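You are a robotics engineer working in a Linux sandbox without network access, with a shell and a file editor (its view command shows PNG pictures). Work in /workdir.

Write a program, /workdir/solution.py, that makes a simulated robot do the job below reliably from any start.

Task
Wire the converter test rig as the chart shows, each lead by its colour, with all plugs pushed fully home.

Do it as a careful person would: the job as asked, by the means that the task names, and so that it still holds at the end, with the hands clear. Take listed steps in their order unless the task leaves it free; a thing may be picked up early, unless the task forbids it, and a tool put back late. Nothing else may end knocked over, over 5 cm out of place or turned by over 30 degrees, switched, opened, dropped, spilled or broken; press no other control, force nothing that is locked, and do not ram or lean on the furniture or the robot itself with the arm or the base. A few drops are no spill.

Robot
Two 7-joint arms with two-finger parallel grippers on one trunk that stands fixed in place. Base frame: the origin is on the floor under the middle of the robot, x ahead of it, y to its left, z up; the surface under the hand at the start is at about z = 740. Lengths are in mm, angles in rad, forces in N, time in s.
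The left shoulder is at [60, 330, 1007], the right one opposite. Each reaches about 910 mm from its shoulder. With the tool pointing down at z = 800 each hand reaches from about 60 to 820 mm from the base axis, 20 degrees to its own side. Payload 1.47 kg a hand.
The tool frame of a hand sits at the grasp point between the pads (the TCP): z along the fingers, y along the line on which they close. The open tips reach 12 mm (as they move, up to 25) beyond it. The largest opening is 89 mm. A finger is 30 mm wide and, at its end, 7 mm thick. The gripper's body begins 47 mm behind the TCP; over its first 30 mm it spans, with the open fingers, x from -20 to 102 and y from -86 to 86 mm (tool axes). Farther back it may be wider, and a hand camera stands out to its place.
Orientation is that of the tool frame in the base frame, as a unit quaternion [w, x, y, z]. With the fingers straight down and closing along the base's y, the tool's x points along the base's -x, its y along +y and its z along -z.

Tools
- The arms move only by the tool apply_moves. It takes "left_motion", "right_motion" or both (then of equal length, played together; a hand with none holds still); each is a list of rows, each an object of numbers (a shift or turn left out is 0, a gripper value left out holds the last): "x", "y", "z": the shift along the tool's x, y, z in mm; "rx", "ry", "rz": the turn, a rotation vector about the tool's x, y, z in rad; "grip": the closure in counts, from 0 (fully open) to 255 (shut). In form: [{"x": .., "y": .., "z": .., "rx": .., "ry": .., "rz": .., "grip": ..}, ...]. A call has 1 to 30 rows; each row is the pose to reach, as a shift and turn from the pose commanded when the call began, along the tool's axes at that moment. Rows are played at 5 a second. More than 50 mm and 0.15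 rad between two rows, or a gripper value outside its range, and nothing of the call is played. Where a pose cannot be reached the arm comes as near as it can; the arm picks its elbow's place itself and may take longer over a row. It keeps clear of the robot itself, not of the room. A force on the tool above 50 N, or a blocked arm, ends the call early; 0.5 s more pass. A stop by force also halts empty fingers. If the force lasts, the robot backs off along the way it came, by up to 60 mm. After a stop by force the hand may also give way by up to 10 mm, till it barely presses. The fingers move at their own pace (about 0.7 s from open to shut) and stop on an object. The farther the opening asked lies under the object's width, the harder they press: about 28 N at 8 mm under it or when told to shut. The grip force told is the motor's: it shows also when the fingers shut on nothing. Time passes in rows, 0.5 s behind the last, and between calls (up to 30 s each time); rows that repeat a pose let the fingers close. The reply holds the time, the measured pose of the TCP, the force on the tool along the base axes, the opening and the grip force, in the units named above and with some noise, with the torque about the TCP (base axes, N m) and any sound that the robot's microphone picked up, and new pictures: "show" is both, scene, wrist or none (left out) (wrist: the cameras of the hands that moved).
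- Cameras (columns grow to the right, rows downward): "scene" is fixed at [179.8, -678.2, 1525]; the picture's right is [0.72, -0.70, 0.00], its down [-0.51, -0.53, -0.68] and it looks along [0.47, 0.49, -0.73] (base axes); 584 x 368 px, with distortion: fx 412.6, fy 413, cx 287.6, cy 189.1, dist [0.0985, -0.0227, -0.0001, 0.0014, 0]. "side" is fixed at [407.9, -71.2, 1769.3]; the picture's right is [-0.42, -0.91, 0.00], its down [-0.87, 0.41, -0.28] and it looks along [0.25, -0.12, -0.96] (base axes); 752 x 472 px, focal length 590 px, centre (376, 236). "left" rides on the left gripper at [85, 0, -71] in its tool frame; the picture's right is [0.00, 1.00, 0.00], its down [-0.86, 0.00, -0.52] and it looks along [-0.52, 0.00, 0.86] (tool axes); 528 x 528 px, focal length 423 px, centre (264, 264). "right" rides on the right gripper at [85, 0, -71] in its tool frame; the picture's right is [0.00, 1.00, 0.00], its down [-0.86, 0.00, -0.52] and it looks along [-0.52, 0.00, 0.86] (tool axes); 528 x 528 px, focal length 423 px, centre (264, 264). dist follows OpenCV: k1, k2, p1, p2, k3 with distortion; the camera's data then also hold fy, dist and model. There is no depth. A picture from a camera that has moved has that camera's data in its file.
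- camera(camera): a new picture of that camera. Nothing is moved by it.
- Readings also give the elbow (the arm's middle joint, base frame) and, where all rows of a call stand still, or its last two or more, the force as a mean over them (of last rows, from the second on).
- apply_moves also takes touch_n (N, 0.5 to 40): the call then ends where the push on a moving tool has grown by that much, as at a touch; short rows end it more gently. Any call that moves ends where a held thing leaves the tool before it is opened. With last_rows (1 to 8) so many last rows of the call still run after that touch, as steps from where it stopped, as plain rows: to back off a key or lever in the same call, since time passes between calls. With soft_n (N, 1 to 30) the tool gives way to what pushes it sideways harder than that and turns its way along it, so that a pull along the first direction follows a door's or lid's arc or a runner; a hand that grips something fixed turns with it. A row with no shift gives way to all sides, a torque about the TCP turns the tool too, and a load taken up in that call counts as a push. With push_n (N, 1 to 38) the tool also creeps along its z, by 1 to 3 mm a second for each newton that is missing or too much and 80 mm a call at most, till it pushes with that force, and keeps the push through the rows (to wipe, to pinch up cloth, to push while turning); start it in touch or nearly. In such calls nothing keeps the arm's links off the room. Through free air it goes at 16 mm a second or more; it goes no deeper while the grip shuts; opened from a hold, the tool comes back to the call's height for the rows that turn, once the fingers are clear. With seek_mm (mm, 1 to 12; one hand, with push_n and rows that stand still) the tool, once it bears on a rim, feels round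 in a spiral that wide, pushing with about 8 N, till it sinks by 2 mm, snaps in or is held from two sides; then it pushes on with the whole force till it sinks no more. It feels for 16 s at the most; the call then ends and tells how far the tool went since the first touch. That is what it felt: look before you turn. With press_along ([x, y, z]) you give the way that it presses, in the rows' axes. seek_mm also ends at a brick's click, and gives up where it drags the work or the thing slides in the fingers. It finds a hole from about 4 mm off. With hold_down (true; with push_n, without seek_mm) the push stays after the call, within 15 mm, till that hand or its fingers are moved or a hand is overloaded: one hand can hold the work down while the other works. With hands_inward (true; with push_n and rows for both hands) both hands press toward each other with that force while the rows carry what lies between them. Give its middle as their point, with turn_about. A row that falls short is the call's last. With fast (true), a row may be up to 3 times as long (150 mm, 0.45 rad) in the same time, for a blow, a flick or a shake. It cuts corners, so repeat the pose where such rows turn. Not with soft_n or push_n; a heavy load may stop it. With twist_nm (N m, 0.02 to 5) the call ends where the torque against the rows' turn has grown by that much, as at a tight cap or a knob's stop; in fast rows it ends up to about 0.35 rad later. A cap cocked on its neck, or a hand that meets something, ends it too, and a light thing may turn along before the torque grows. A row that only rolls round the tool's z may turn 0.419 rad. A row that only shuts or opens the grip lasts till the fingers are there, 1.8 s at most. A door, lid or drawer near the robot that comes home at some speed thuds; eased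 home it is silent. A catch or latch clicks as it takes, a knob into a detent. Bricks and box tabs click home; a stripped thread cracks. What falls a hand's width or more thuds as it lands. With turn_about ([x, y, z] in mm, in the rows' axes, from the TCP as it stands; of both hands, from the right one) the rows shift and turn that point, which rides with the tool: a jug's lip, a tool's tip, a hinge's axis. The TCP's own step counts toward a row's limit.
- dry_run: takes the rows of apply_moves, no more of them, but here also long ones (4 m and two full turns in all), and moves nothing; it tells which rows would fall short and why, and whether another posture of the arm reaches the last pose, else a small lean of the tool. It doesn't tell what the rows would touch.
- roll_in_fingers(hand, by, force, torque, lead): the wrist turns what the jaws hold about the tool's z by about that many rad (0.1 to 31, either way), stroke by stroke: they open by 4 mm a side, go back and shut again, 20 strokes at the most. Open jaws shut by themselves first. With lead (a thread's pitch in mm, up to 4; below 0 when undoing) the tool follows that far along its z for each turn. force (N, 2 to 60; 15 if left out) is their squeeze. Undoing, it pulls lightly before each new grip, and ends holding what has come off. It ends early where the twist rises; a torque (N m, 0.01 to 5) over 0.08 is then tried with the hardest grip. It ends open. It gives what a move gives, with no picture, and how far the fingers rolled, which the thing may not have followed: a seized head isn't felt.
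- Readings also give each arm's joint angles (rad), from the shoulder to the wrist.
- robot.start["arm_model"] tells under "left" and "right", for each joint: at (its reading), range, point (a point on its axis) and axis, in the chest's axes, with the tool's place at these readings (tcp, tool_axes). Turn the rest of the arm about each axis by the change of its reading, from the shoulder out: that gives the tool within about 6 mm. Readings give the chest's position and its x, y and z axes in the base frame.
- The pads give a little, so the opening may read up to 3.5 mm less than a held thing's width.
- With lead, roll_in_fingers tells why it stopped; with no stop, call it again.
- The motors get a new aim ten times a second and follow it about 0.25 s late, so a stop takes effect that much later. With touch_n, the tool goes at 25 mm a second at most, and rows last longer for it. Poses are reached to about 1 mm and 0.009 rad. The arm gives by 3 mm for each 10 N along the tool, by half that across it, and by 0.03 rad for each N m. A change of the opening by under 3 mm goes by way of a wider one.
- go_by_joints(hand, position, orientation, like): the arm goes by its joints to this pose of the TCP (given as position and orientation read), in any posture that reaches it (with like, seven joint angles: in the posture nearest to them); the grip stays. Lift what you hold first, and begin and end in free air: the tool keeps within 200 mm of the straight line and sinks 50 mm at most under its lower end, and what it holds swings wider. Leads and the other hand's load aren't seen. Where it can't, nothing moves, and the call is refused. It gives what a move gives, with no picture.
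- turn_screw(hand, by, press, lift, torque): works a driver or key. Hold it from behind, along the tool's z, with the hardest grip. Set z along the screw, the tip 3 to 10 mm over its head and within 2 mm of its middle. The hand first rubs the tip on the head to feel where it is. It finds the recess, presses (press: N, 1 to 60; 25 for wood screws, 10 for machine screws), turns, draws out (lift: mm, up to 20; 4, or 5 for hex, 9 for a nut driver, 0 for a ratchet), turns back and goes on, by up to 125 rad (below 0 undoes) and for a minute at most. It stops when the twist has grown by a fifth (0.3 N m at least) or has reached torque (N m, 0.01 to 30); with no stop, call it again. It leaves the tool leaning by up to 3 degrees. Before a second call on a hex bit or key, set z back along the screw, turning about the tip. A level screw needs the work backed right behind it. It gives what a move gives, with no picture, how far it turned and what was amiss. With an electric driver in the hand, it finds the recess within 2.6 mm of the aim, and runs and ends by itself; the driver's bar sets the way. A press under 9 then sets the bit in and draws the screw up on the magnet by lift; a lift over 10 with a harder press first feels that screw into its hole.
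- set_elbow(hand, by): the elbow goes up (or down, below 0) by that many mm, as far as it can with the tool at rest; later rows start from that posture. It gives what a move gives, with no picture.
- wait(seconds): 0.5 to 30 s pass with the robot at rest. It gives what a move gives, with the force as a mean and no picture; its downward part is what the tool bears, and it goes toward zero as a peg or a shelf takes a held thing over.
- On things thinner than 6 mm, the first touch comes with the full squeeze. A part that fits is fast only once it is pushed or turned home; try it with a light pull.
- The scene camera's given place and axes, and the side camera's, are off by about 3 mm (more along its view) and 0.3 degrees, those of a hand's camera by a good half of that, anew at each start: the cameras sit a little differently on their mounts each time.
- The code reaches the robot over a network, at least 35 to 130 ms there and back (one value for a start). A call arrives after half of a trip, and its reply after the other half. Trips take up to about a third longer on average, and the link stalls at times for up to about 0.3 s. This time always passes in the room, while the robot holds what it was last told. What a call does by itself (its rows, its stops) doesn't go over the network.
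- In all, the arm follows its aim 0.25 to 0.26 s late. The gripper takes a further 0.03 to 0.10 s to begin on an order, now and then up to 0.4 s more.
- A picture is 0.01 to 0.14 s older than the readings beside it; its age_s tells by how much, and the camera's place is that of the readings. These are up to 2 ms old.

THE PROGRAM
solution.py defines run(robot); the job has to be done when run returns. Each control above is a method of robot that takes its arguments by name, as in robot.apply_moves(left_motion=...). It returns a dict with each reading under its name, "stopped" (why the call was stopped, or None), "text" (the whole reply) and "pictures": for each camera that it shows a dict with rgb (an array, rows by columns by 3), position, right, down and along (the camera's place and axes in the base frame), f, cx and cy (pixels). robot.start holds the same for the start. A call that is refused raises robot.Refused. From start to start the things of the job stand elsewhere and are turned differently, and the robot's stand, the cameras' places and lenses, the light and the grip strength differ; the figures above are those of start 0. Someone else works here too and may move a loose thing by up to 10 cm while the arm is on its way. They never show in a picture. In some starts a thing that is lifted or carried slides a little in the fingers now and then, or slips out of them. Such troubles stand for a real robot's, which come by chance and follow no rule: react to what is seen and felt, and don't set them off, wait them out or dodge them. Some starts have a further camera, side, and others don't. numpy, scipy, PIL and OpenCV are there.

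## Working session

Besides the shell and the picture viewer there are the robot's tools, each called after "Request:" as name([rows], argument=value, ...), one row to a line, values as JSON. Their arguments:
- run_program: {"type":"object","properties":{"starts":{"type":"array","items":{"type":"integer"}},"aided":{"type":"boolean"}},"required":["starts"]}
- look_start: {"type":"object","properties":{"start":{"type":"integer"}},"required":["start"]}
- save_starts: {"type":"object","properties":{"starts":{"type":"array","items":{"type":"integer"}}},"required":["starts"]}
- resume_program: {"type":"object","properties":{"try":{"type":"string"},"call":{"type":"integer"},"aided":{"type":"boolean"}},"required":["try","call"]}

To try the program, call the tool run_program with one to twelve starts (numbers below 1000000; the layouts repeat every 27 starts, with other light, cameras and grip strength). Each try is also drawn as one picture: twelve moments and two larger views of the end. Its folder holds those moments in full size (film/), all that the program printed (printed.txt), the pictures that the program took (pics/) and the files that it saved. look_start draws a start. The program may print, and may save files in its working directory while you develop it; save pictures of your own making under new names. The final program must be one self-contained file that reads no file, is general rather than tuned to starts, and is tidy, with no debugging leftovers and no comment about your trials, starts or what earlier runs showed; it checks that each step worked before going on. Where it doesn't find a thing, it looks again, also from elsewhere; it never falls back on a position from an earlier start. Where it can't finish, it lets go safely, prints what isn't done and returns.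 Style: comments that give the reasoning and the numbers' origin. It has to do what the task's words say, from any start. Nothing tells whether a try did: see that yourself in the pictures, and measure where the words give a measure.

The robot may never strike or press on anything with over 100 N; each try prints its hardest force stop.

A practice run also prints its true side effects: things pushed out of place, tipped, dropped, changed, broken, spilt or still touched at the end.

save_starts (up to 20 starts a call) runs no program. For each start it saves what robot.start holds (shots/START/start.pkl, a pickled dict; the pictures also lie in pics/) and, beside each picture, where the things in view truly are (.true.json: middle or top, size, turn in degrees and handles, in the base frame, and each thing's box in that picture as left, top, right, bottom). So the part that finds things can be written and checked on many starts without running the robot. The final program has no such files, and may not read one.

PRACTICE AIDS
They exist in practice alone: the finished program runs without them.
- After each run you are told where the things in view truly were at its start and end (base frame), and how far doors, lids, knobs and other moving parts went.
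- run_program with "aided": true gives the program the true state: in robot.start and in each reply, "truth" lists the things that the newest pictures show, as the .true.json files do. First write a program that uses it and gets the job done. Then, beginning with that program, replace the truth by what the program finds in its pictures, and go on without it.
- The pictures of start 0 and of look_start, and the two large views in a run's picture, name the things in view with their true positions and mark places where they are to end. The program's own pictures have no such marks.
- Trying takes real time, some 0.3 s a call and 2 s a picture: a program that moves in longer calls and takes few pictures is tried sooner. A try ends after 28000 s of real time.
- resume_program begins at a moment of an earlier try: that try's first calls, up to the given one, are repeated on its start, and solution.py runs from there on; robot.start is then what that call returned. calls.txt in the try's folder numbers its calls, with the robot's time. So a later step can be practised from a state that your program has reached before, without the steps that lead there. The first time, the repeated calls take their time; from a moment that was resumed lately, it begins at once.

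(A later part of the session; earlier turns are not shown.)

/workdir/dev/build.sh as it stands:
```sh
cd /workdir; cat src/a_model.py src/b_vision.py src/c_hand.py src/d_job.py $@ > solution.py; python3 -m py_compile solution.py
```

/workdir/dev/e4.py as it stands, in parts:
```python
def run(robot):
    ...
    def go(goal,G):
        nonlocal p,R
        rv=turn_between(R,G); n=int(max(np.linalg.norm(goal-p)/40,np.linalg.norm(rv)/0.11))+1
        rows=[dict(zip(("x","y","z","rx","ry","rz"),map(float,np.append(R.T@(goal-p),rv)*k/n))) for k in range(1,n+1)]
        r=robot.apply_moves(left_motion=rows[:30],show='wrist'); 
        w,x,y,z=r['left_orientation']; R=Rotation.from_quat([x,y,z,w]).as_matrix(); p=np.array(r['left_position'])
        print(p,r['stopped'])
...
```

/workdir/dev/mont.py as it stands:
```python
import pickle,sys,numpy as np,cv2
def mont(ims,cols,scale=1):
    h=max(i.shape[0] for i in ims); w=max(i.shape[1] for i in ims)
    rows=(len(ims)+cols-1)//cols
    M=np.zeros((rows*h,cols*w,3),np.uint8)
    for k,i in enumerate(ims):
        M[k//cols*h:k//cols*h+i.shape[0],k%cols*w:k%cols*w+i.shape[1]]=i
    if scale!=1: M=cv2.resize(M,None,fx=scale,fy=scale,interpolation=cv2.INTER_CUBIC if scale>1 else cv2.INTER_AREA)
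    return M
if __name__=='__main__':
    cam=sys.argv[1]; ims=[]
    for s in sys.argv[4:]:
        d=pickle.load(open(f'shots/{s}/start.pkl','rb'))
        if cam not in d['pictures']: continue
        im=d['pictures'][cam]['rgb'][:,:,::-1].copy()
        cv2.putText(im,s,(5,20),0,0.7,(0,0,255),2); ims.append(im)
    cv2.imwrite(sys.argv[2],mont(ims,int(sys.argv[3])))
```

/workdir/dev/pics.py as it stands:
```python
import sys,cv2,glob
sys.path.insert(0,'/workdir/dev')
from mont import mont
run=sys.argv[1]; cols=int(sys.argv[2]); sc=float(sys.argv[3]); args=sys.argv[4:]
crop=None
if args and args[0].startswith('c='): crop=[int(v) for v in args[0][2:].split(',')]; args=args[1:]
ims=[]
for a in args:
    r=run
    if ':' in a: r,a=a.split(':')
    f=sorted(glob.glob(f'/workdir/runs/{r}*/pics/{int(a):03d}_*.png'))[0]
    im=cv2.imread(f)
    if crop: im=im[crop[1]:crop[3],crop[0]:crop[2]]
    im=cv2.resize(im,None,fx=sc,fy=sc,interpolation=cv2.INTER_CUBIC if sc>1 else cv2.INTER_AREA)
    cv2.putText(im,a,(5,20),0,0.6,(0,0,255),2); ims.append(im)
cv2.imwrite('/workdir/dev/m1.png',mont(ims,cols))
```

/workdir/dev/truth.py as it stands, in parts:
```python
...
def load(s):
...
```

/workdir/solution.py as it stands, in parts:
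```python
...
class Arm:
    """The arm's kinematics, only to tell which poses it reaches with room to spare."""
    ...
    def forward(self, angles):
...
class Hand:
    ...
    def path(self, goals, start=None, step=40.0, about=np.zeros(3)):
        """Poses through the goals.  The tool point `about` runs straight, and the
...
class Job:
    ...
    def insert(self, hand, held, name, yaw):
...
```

```bash
cd /workdir && cat > dev/trace.py <<'E'

# ---- dev only ----
import pickle as _pk, time as _tm, traceback as _tb
class _Tr:
    def __init__(s, r):
        s._r=r; s.start=r.start; s.Refused=r.Refused; s.n=0; s.f=open('trace.txt','w'); s.log=[]
    def __getattr__(s,name):
        fn=getattr(s._r,name)
        def call(**kw):
            s.n+=1
            try: r=fn(**kw)
            except s.Refused as e:
                s.f.write(f"{s.n} {name} REFUSED {e}\n"); s.f.flush(); raise
            line=f"{s.n} {name}"
            if name=='camera':
                line+=' '+kw['camera']
            elif name=='dry_run':
                line+=' '+r['text'][:200].replace('\n',' ')
            else:
                sides=[x for x in('left','right') if x+'_motion' in kw or kw.get('hand')==x]
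                for x in sides:
                    line+=f" {x[0].upper()} n={len(kw.get(x+'_motion',[]))} t={r['time_s']} p={np.round(r[x+'_position']).astype(int).tolist()} q={np.round(r[x+'_joint angles'],2).tolist()} e={int(r[x+'_elbow'][2])} w={r[x+'_width']} F={r[x+'_ft_force']}"
                known=('position','orientation','ft_force','ft_torque','width','grip_force','joint angles','elbow')
                ex={k:v for k,v in r.items() if k not in('text','pictures','time_s','chest position','chest axes','truth','stops so far') and k.split('_',1)[-1] not in known and v is not None and 'joints allow' not in k and not k.startswith('stopped in') and not k.endswith('mean force')}
                if ex: line+=' '+str(ex)[:330]
            s.f.write(line+'\n'); s.f.flush()
            s.log.append((s.n,name,kw,{k:v for k,v in r.items() if k!='pictures'}))
            return r
        return call
_run=run
def run(robot):
    np.set_printoptions(precision=1, suppress=True, linewidth=200, legacy="1.25")
    t=_Tr(robot)
    import builtins
    _p=builtins.print
    def pr(*a,**k):
        _p(*a,**k); _p('   #',*a,file=t.f); t.f.flush()
    globals()['print']=pr
    try: _run(t)
    except Exception: _p(_tb.format_exc()[-900:])
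    finally: _pk.dump(({k:v for k,v in robot.start.items() if k!='pictures'},t.log),open('trace.pkl','wb'))
E
sh dev/build.sh dev/trace.py; python3 dev/pics.py 007 2 1 $(ls runs/007_start0/pics | grep png | cut -c1-3 | sort -u | tail -4 | sed 's/^0*//'); ls runs/007_start0/pics | grep png | tail
```

```text
055_scene.png
056_side.png
057_left.png
058_left.png
```

Request:
run_program(starts=[0])

```text
start 0: the program ran to its end; ended at 117 s after 73 calls; force stops 0; side effects: none; picture: runs/008_start0/film.png
truly, at the start (base frame, mm): red patch lead middle [672.0, 57.0, 751.0]; red banana plug middle [579.0, 36.0, 754.0], turned -93.0 degrees; red banana plug middle [578.0, 76.0, 754.0], turned 91.0 degrees; yellow patch lead middle [560.0, -188.0, 751.0]; yellow banana plug middle [539.0, -95.0, 754.0], turned 177.0 degrees; yellow banana plug middle [579.0, -95.0, 754.0], turned 4.0 degrees; black patch lead middle [671.0, 142.0, 750.0]; black banana plug middle [558.0, 121.0, 754.0], turned -90.0 degrees; black banana plug middle [558.0, 161.0, 754.0], turned 91.0 degrees; green patch lead middle [677.0, -463.0, 751.0]; green banana plug middle [583.0, -484.0, 754.0], turned -96.0 degrees; green banana plug middle [583.0, -444.0, 754.0], turned 96.0 degrees; blue patch lead middle [683.0, -548.0, 751.0]; blue banana plug middle [584.0, -569.0, 754.0], turned -91.0 degrees; blue banana plug middle [584.0, -529.0, 754.0], turned -90.0 degrees; test rig kit board middle [660.0, -203.0, 744.0], turned -89.0 degrees
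truly, at the end (base frame, mm): red patch lead middle [672.0, 57.0, 751.0]; red banana plug middle [579.0, 36.0, 754.0], turned -94.0 degrees; red banana plug middle [578.0, 76.0, 754.0], turned 92.0 degrees; yellow patch lead middle [715.0, -227.0, 875.0]; yellow banana plug middle [722.0, -244.0, 808.0], turned 52.0 degrees; yellow banana plug middle [685.0, -170.0, 810.0], turned 3.0 degrees; black patch lead middle [671.0, 142.0, 750.0]; black banana plug middle [558.0, 121.0, 754.0], turned -91.0 degrees; black banana plug middle [558.0, 161.0, 754.0], turned 91.0 degrees; green patch lead middle [677.0, -463.0, 751.0]; green banana plug middle [583.0, -484.0, 754.0], turned -97.0 degrees; green banana plug middle [583.0, -444.0, 754.0], turned 99.0 degrees; blue patch lead middle [683.0, -548.0, 751.0]; blue banana plug middle [584.0, -569.0, 754.0], turned -92.0 degrees; blue banana plug middle [584.0, -529.0, 754.0], turned -91.0 degrees; converter test rig middle [720.0, -203.0, 783.0], turned -89.0 degrees
rough 0.77 [ 680. -200.  748.] 0.0 10 [ 684.5 -205.   748. ] 0.5
calib 8 [ 686.3 -204.1  749.1] 0.66 [-0.3 -1.1 -0.3 -1.3 -0.4 -0.9] 0.07
calib 8 [ 685.5 -202.5  748.2] 0.65 [-2.2 -0.4  0.3 -2.1 -0.6 -1.1] 0.1
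calib 7 [ 685.5 -202.5  748.4] 0.59 [-2.  -0.6  0.1 -1.1 -0.4 -2.1] 0.1
survey {'yellow': 2, 'green': 2, 'black': 2, 'red': 2, 'blue': 2}
yellow AMMETER COM [(array([-144.7,  108.9,    5.6]), 91, -0.02, 1.0), (array([-104.7,  108.9,    5.8]), 90, 0.01, 1.0)]
   plan right 0.6 lean 15 yaw 0 True
   pre score 0.97 shift [-0.1  0.   0. ] [ 0.  -0.  -0.1]
   touch True [ 0.3 -0.3 -1.2]
   width 12.5 held [-7.7  0.2 24.9] [-1.   0.   0.3] planned [-7.6  0.  25.9]
   carry height 35 True
   ring [-0.4  0.6  0. ] width 12.5
   touch False [ 0.5 -0.2 -5.3]
   seek [  1.8  -0.5 -17.5] snap [-1.01, 0.17, 7.6]  it sank and bears again, or is held from two sides; the com
yellow CONVERTER IN + [(array([-129.7,  104.7,    7.9]), 147, -0.34, 1.0), (array([-31.7, 123.5,   9.4]), 79, 0.11, 0.7)]
   plan right 1.6 lean 15 yaw 20 False
   pre score 0.93 shift [0.1 0.2 0.8] [-0.  0.  0.]
   width 12.4 held [-6.3 -1.  26.1] [-1.  -0.   0.3] planned [-7.6  0.  25.9]
   carry height 35 True
   ring None width 12.4
   touch True [ 0.6 -0.  -0.7]
   seek [-0.6 -6.2 -2.3] None [-0.02, 0.33, 7.63] None
Traceback (most recent call last):
  File "solution.py", line 1108, in run
    try: _run(t)
         ~~~~^^^
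  File "solution.py", line 1069, in run
    Job(robot).do()
    ~~~~~~~~~~~~~^^
  File "solution.py", line 1062, in do
    self.wire(colour, name)
    ~~~~~~~~~^^^^^^^^^^^^^^
  File "solution.py", line 1051, in wire
    self.insert(grasp.hand, held, name, yaw)
    ~~~~~~~~~~~^^^^^^^^^^^^^^^^^^^^^^^^^^^^^
  File "solution.py", line 1031, in insert
    hand.move((back, hand.axes), step=15)
    ~~~~~~~~~^^^^^^^^^^^^^^^^^^^^^^^^^^^^
  File "solution.py", line 689, in move
    self.follow(self.path(goals, step=step), opening, **options)
    ~~~~~~~~~~~^^^^^^^^^^^^^^^^^^^^^^^^^^^^^^^^^^^^^^^^^^^^^^^^^
  File "solution.py", line 686, in follow
    raise Trouble(f"the {self.side} hand fell short of its aim")
<run_path>.Trouble: the right hand fell short of its aim
```

View /workdir/dev/m1.png

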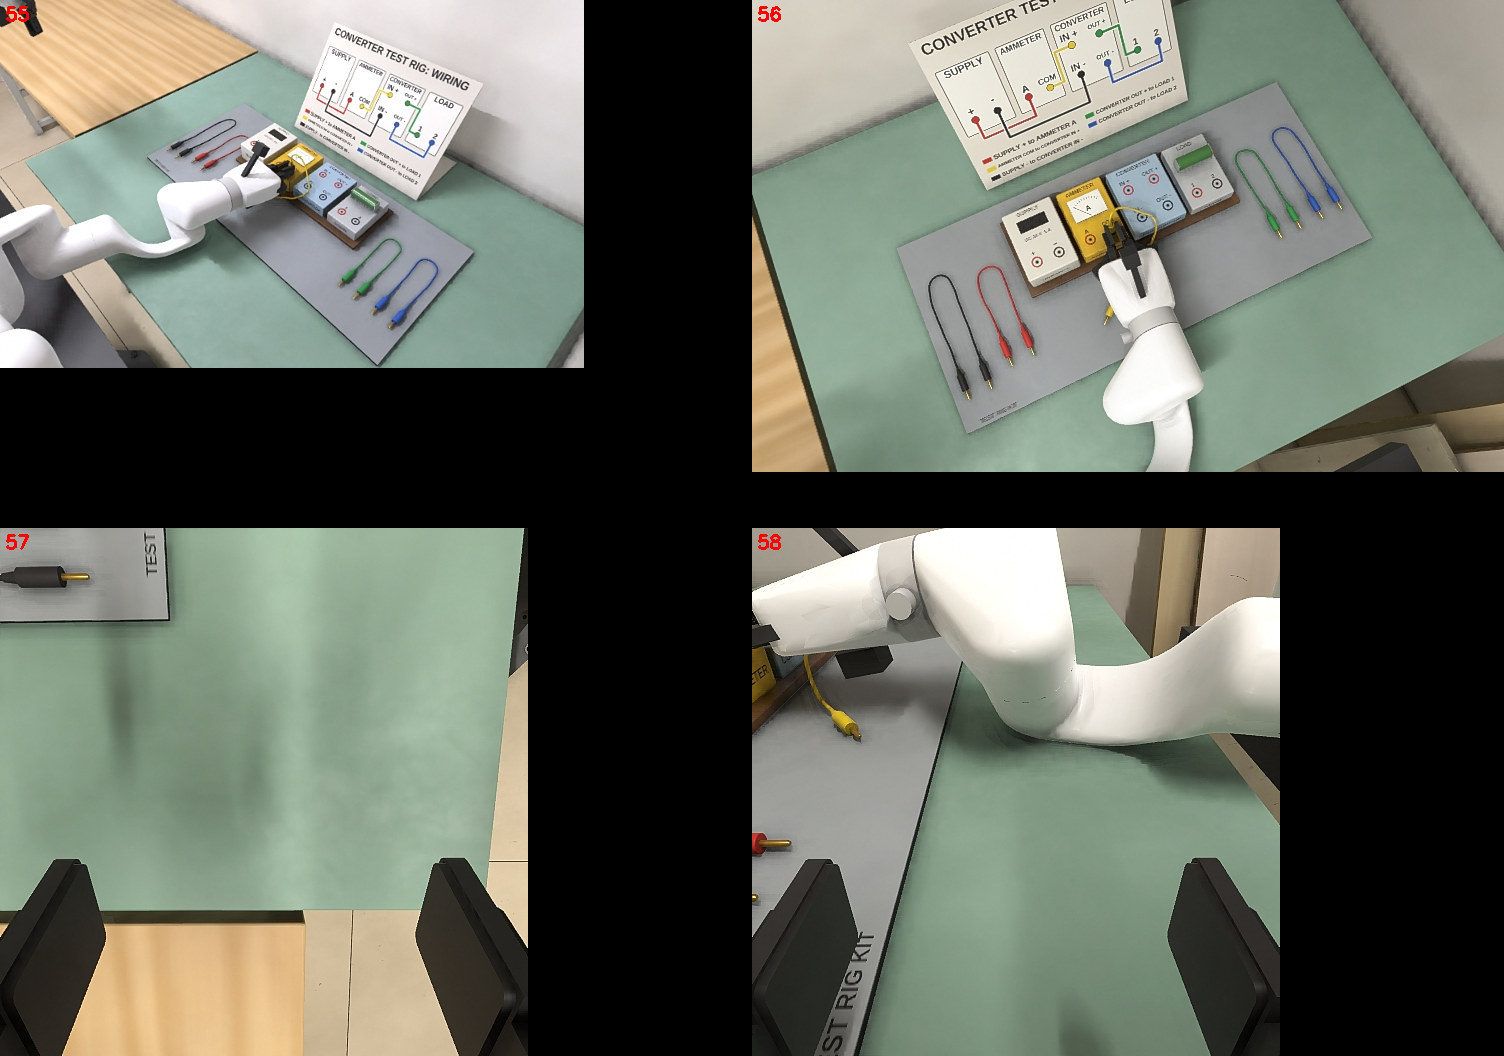

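```bash
cd /workdir && grep -v -e camera -e '#' runs/008_start0/trace.txt | sed 's/apply_moves//; s/ F=.*\] */ /' | cut -c1-210; python3 - <<'E'
import pickle,numpy as np
d=pickle.load(open('shots/0/start.pkl','rb'))
m=d['arm_model']['right']
for k in m: print(k,np.round(m[k],2).tolist())
E
```

```text
1 go_by_joints L n=0 t=3.6 p=[400, 460, 1040] q=[-0.36, -0.39, -0.0, 2.22, -0.0, 1.31, 0.0] e=1299 w=88.6 
2 go_by_joints R n=0 t=7.0 p=[400, -460, 1040] q=[-0.36, -0.39, -0.01, 2.22, -0.0, 1.32, 0.0] e=1296 w=88.7 
5  R n=9 t=11.1 p=[636, -213, 1034] q=[-0.09, 0.02, 0.29, 2.04, -0.01, 0.54, 0.01] e=1301 w=88.7 
7  R n=9 t=14.5 p=[594, -301, 918] q=[-0.07, 0.06, -0.04, 2.45, 2.28, 0.74, -2.65] e=1297 w=88.7 
9  R n=17 t=20.4 p=[646, -158, 943] q=[1.46, 1.2, -1.57, 1.67, 0.85, 1.11, 0.74] e=1114 w=88.7 
11  R n=21 t=25.2 p=[674, -282, 953] q=[0.72, 0.63, -1.02, 1.56, 0.92, 1.27, -1.66] e=1226 w=88.7 
13  R n=15 t=28.8 p=[549, -480, 1021] q=[1.49, 0.68, -1.97, 2.26, 1.01, 0.81, -0.69] e=1247 w=88.7 
15  R n=7 t=31.3 p=[540, -220, 1023] q=[2.0, 0.85, -2.02, 2.3, 1.13, 0.94, -0.76] e=1216 w=88.7 
17  R n=8 t=33.9 p=[399, -460, 1038] q=[1.59, 0.73, -2.27, 2.19, 0.54, 1.48, -0.52] e=1251 w=88.7 
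18  L n=10 t=36.4 p=[545, 125, 1022] q=[0.04, -0.19, 0.36, 2.28, 0.13, 0.5, -0.09] e=1300 w=88.6 
20  L n=10 t=39.4 p=[398, 461, 1041] q=[-0.32, -0.39, -0.04, 2.22, -0.01, 1.32, 0.0] e=1298 w=88.6 
21  R n=12 t=42.4 p=[514, -65, 939] q=[1.97, 0.9, -1.69, 2.14, 1.15, 1.02, -0.66] e=1196 w=88.7 
23  R n=5 t=44.2 p=[553, -150, 936] q=[1.78, 0.8, -1.66, 2.15, 1.13, 0.99, -0.84] e=1213 w=88.7 
25  R n=24 t=50.3 p=[581, -108, 823] q=[1.34, 1.14, -1.42, 1.82, 1.42, 1.44, 1.12] e=1123 w=60.1 
27  R n=1 t=51.7 p=[580, -108, 798] q=[1.34, 1.16, -1.37, 1.83, 1.45, 1.4, 1.1] e=1112 w=25.9 
28  R n=1 t=52.5 p=[581, -108, 786] q=[1.32, 1.17, -1.34, 1.82, 1.47, 1.38, 1.09] e=1111 w=25.9 
29  R n=6 t=54.3 p=[580, -109, 776] q=[1.32, 1.18, -1.32, 1.83, 1.48, 1.37, 1.09] e=1108 w=25.9 {'stopped': "stopped in row 6 (right hand): the force on the tool changed by as much as was asked; the commanded p
30  R n=1 t=55.1 p=[580, -108, 776] q=[1.32, 1.18, -1.33, 1.83, 1.48, 1.36, 1.09] e=1108 w=25.9 
31  R n=2 t=56.2 p=[580, -108, 776] q=[1.32, 1.18, -1.33, 1.83, 1.48, 1.36, 1.09] e=1108 w=12.5 
33  R n=3 t=57.4 p=[579, -110, 816] q=[1.34, 1.12, -1.38, 1.83, 1.41, 1.4, 1.12] e=1127 w=12.5 
35 dry_run every row is in reach
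36  R n=26 t=63.3 p=[663, -170, 876] q=[1.72, 1.83, -1.42, 2.09, 2.84, 0.47, -1.02] e=922 w=12.5 
38  R n=2 t=64.3 p=[663, -169, 848] q=[1.73, 1.9, -1.38, 2.06, 2.91, 0.44, -1.02] e=905 w=12.5 
40  R n=6 t=66.1 p=[664, -170, 836] q=[1.73, 1.92, -1.36, 2.04, 2.94, 0.43, -1.02] e=898 w=12.5 
42  R n=3 t=70.2 p=[663, -170, 823] q=[1.74, 2.02, -1.35, 2.01, 3.05, 0.39, -1.02] e=869 w=12.5 , 'heard': 'snap'}
44  R n=2 t=71.4 p=[663, -170, 823] q=[1.74, 2.02, -1.35, 2.01, 3.05, 0.39, -1.02] e=869 w=24.3 
46  R n=4 t=72.8 p=[619, -172, 832] q=[1.9, 1.98, -1.28, 2.17, 3.05, 0.39, -1.01] e=876 w=24.3 
48  R n=3 t=74.0 p=[578, -171, 862] q=[2.04, 1.89, -1.27, 2.33, 2.98, 0.4, -1.01] e=900 w=24.3 
49  R n=15 t=77.6 p=[495, -67, 937] q=[2.02, 1.06, -1.78, 2.2, 1.28, 1.15, -0.72] e=1158 w=88.5 
51  R n=5 t=79.2 p=[535, -148, 939] q=[1.83, 0.98, -1.77, 2.2, 1.26, 1.15, -0.91] e=1180 w=88.5 
53  R n=15 t=83.7 p=[560, -101, 827] q=[1.55, 1.28, -1.52, 1.84, 1.27, 1.36, 0.31] e=1092 w=60.2 
55  R n=1 t=85.1 p=[560, -100, 802] q=[1.54, 1.3, -1.47, 1.85, 1.31, 1.32, 0.31] e=1081 w=26.1 
56  R n=1 t=85.9 p=[559, -101, 789] q=[1.53, 1.3, -1.44, 1.86, 1.32, 1.3, 0.29] e=1079 w=26.1 
57  R n=4 t=87.2 p=[558, -102, 783] q=[1.53, 1.31, -1.43, 1.86, 1.33, 1.29, 0.29] e=1077 w=26.1 
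58  R n=2 t=88.3 p=[558, -102, 783] q=[1.53, 1.31, -1.43, 1.86, 1.33, 1.29, 0.29] e=1077 w=12.4 
60  R n=3 t=89.5 p=[559, -101, 823] q=[1.54, 1.26, -1.5, 1.84, 1.27, 1.35, 0.3] e=1094 w=12.4 
62 dry_run every row is in reach
63  R n=19 t=94.0 p=[718, -236, 871] q=[1.33, 1.58, -1.4, 2.13, 3.01, 1.14, -1.61] e=993 w=12.4 
65  R n=3 t=95.2 p=[718, -236, 841] q=[1.3, 1.55, -1.32, 2.1, 3.06, 1.13, -1.7] e=1000 w=12.4 
67  R n=6 t=97.1 p=[719, -235, 834] q=[1.28, 1.5, -1.29, 2.09, 3.06, 1.12, -1.76] e=1014 w=12.4 {'stopped': "stopped in row 6 (right hand): the force on the tool changed by as much as was asked; the commanded p
69  R n=3 t=114.3 p=[717, -241, 832] q=[1.27, 1.47, -1.27, 2.1, 3.08, 1.11, -1.8] e=1017 w=12.4 }
71  R n=2 t=116.0 p=[717, -241, 832] q=[1.27, 1.47, -1.27, 2.1, 3.08, 1.11, -1.8] e=1017 w=23.9 
73  R n=4 t=117.3 p=[673, -255, 838] q=[1.36, 1.43, -1.27, 2.28, 3.06, 1.19, -1.82] e=1033 w=23.9 
at [1.31, -0.72, -0.69, 2.05, -0.44, 1.68, -2.44]
range [[-3.05, 3.05], [-2.02, 2.06], [-3.05, 3.05], [-0.05, 3.16], [-3.05, 3.05], [-1.66, 3.11], [-3.05, 3.05]]
point [[60.0, -330.0, 0.0], [60.0, -330.0, 0.0], [10.0, -517.6, 219.4], [50.2, -497.1, 246.2], [325.5, -307.5, 353.6], [325.5, -307.5, 353.6], [383.7, -258.4, 256.7]]
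axis [[0.0, 0.0, 1.0], [-0.97, 0.26, 0.0], [-0.17, -0.64, 0.75], [-0.62, 0.66, 0.42], [0.76, 0.64, 0.11], [-0.65, 0.76, -0.0], [0.0, -0.0, -1.0]]Traceback (most recent call last):
  File "<stdin>", line 4, in <module>
    return _wrapfunc(a, 'round', decimals=decimals, out=out)
    return _wrapit(obj, method, *args, **kwds)
    result = getattr(arr, method)(*args, **kwds)
numpy._core._exceptions._UFuncOutputCastingError: Cannot cast ufunc 'multiply' output from dtype('float64') to dtype('bool') with casting rule 'same_kind'
```

```bash
cd /workdir && sh dev/build.sh && cat > dev/t2.py <<'E'
import pickle,sys,numpy as np
sys.path.insert(0,'/workdir')
from solution import *
np.set_printoptions(precision=2,suppress=True,linewidth=200)
d=pickle.load(open('shots/0/start.pkl','rb'))
arm=Arm(d,'right')
print(d['arm_model']['right'].keys())
tcp,tool,pts,lines=arm.forward(np.array([1.742, 2.037, -1.346, 1.953, 2.958, 0.274, -0.904]))
print(tcp); print(np.c_[pts,lines])
tcp,tool,pts,lines=arm.forward(np.zeros(7))
print(tcp); print(np.c_[pts,lines]);print(tool)
L=pickle.load(open('runs/005_start0/log.pkl','rb'))
print(L[0].keys())
E
python3 dev/t2.py; grep -o "joint angles[^]]*\]" runs/005_start0/printed.txt | tail -5; cut -c1-200 runs/005_start0/printed.txt | tail -25
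```

```text
dict_keys(['at', 'range', 'point', 'axis', 'slides', 'tcp', 'tool_axes'])
[ 661.42 -167.9   820.66]
[[  59.67 -329.92 1007.      0.      0.      1.  ]
 [  59.67 -329.92 1007.     -0.99   -0.17    0.  ]
 [  15.18  -72.04  875.29   -0.15    0.88   -0.45]
 [  66.49  -68.44  864.84   -0.15   -0.47   -0.87]
 [ 413.86  -94.45  820.93    0.96   -0.27   -0.02]
 [ 413.86  -94.45  820.93    0.18    0.62    0.77]
 [ 514.59 -159.59  849.18    0.98   -0.06   -0.19]]
[ -41.26 -329.89 1889.29]
[[  59.67 -329.92 1007.      0.      0.      1.  ]
 [  59.67 -329.92 1007.      0.      1.      0.  ]
 [  59.69 -329.92 1299.97   -0.     -0.      1.  ]
 [ 112.17 -329.97 1300.05    0.      1.      0.  ]
 [  34.74 -329.98 1642.51    0.     -0.      1.  ]
 [  34.74 -329.98 1642.51    0.      1.      0.  ]
 [ -41.29 -329.9  1739.49    0.     -0.      1.  ]]
[[-1. -0.  0.]
 [ 0. -1. -0.]
 [ 0. -0.  1.]]
dict_keys(['position', 'right', 'down', 'along', 'f', 'cx', 'cy', 'age_s', 'rgb', 'tag', 'cam', 'truth', 'state'])
joint angles: [0.323, -0.401, 0.03, 2.194, 0.012, 1.349, -2.794]
joint angles: [0.808, 1.124, -0.675, 2.026, 0.265, -0.981, 0.572]
left_joint angles: [0.323, -0.401, 0.03, 2.194, 0.012, 1.349, -2.794]
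left_elbow: [-4.9, 352.0, 1296.3]
right_position: [717.1, -227.5, 815.3]
right_orientation: [0.004, 0.798, -0.002, 0.603]
right_ft_force: [0.7, -0.9, -0.7]
right_mean force: [-0.73, -0.59, 7.99]
right_ft_torque: [0.01, -0.08, 0.03]
right_width: 11.9
right_grip_force: 27.8
right_joint angles: [0.808, 1.124, -0.675, 2.026, 0.265, -0.981, 0.572]
right_elbow: [276.4, -151.3, 1095.1]
right joints allow a turn about the tool's z of: [4.887, -5.061]
the right tool went since the first touch: [0.2, 2.9, -19.3]
chest position: [-0.2, 0.1, 1007.0]
chest axes: [[1.0, 0.0, 0.0], [0.0, 1.0, 0.0], [0.0, 0.0, 1.0]]
heard: snap
stopped in row 3 (right hand): it sank and bears again, or is held from two sides; the commanded pose is now the measured one
tip at [  3.87   1.84 -17.28]
[([621.0, -184.0, 763.0], 7.0, 60), ([741.0, -228.0, 805.0], -10.0, 1)]
grip 185 25.0 0.2 [0.5, -0.3, 0.1]
[([621.0, -184.0, 763.0], 7.0, 60), ([741.0, -228.0, 805.0], -10.0, 0)]
right go [ 669.   -227.05  908.95] err [ 1.3  -1.25 -1.15] 0.002 q [ 0.96  0.78 -0.79  2.33  0.19 -0.96  0.49] F [0.1, -0.2, 0.2] w 25.0
[([621.0, -184.0, 763.0], 7.0, 60), ([741.0, -228.0, 805.0], -10.0, 0)]
right go [ 520. -130.  920.] err [1.9 0.4 0.6] 0.005 q [ 2.17  0.45 -1.67  2.44  0.52  0.31  0.14] F [-0.2, 0.7, -0.2] w 25.0
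[([621.0, -184.0, 763.0], 7.0, 60), ([741.0, -228.0, 805.0], -10.0, 0)] [{'name': 'yellow patch lead', 'centre': [699.0, -265.0, 816.0], 'corners': [[714.0, -314.0, 821.0], [743.0, -229.0, 847.0], [63
```

```bash
cd /workdir && ls runs/008_start0/pics | grep png | tr '\n' ' '; python3 dev/pics.py 006 8 2 c=215,240,315,460 41 43 47 72 75 79 83 86 008:41 008:43 008:47 008:72 008:74 008:78 008:82 008:85 2>&1 | tail -1
```

```text
000_left.png 000_right.png 000_scene.png 000_side.png 004_scene.png 005_side.png 007_right.png 010_right.png 013_right.png 015_right.png 018_right.png 020_right.png 024_left.png 028_right.png 030_right.png 033_right.png 040_right.png 042_right.png 046_right.png 048_right.png 050_right.png 053_right.png 055_right.png 057_right.png 061_right.png 063_right.png 066_right.png 071_right.png 074_right.png 077_right.png 080_right.png 082_right.png 085_right.png 087_right.png IndexError: list index out of range
```

```bash
cd /workdir && python3 dev/pics.py 006 8 2 c=215,240,315,460 41 43 47 72 75 79 83 86 008:40 008:42 008:46 008:71 008:74 008:77 008:82 008:85 2>&1 | tail -1; cp dev/m1.png dev/m2.png; python3 dev/pics.py 006 3 1 62 64 67 008:61 008:63 008:66
```

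```text
(no output)
```

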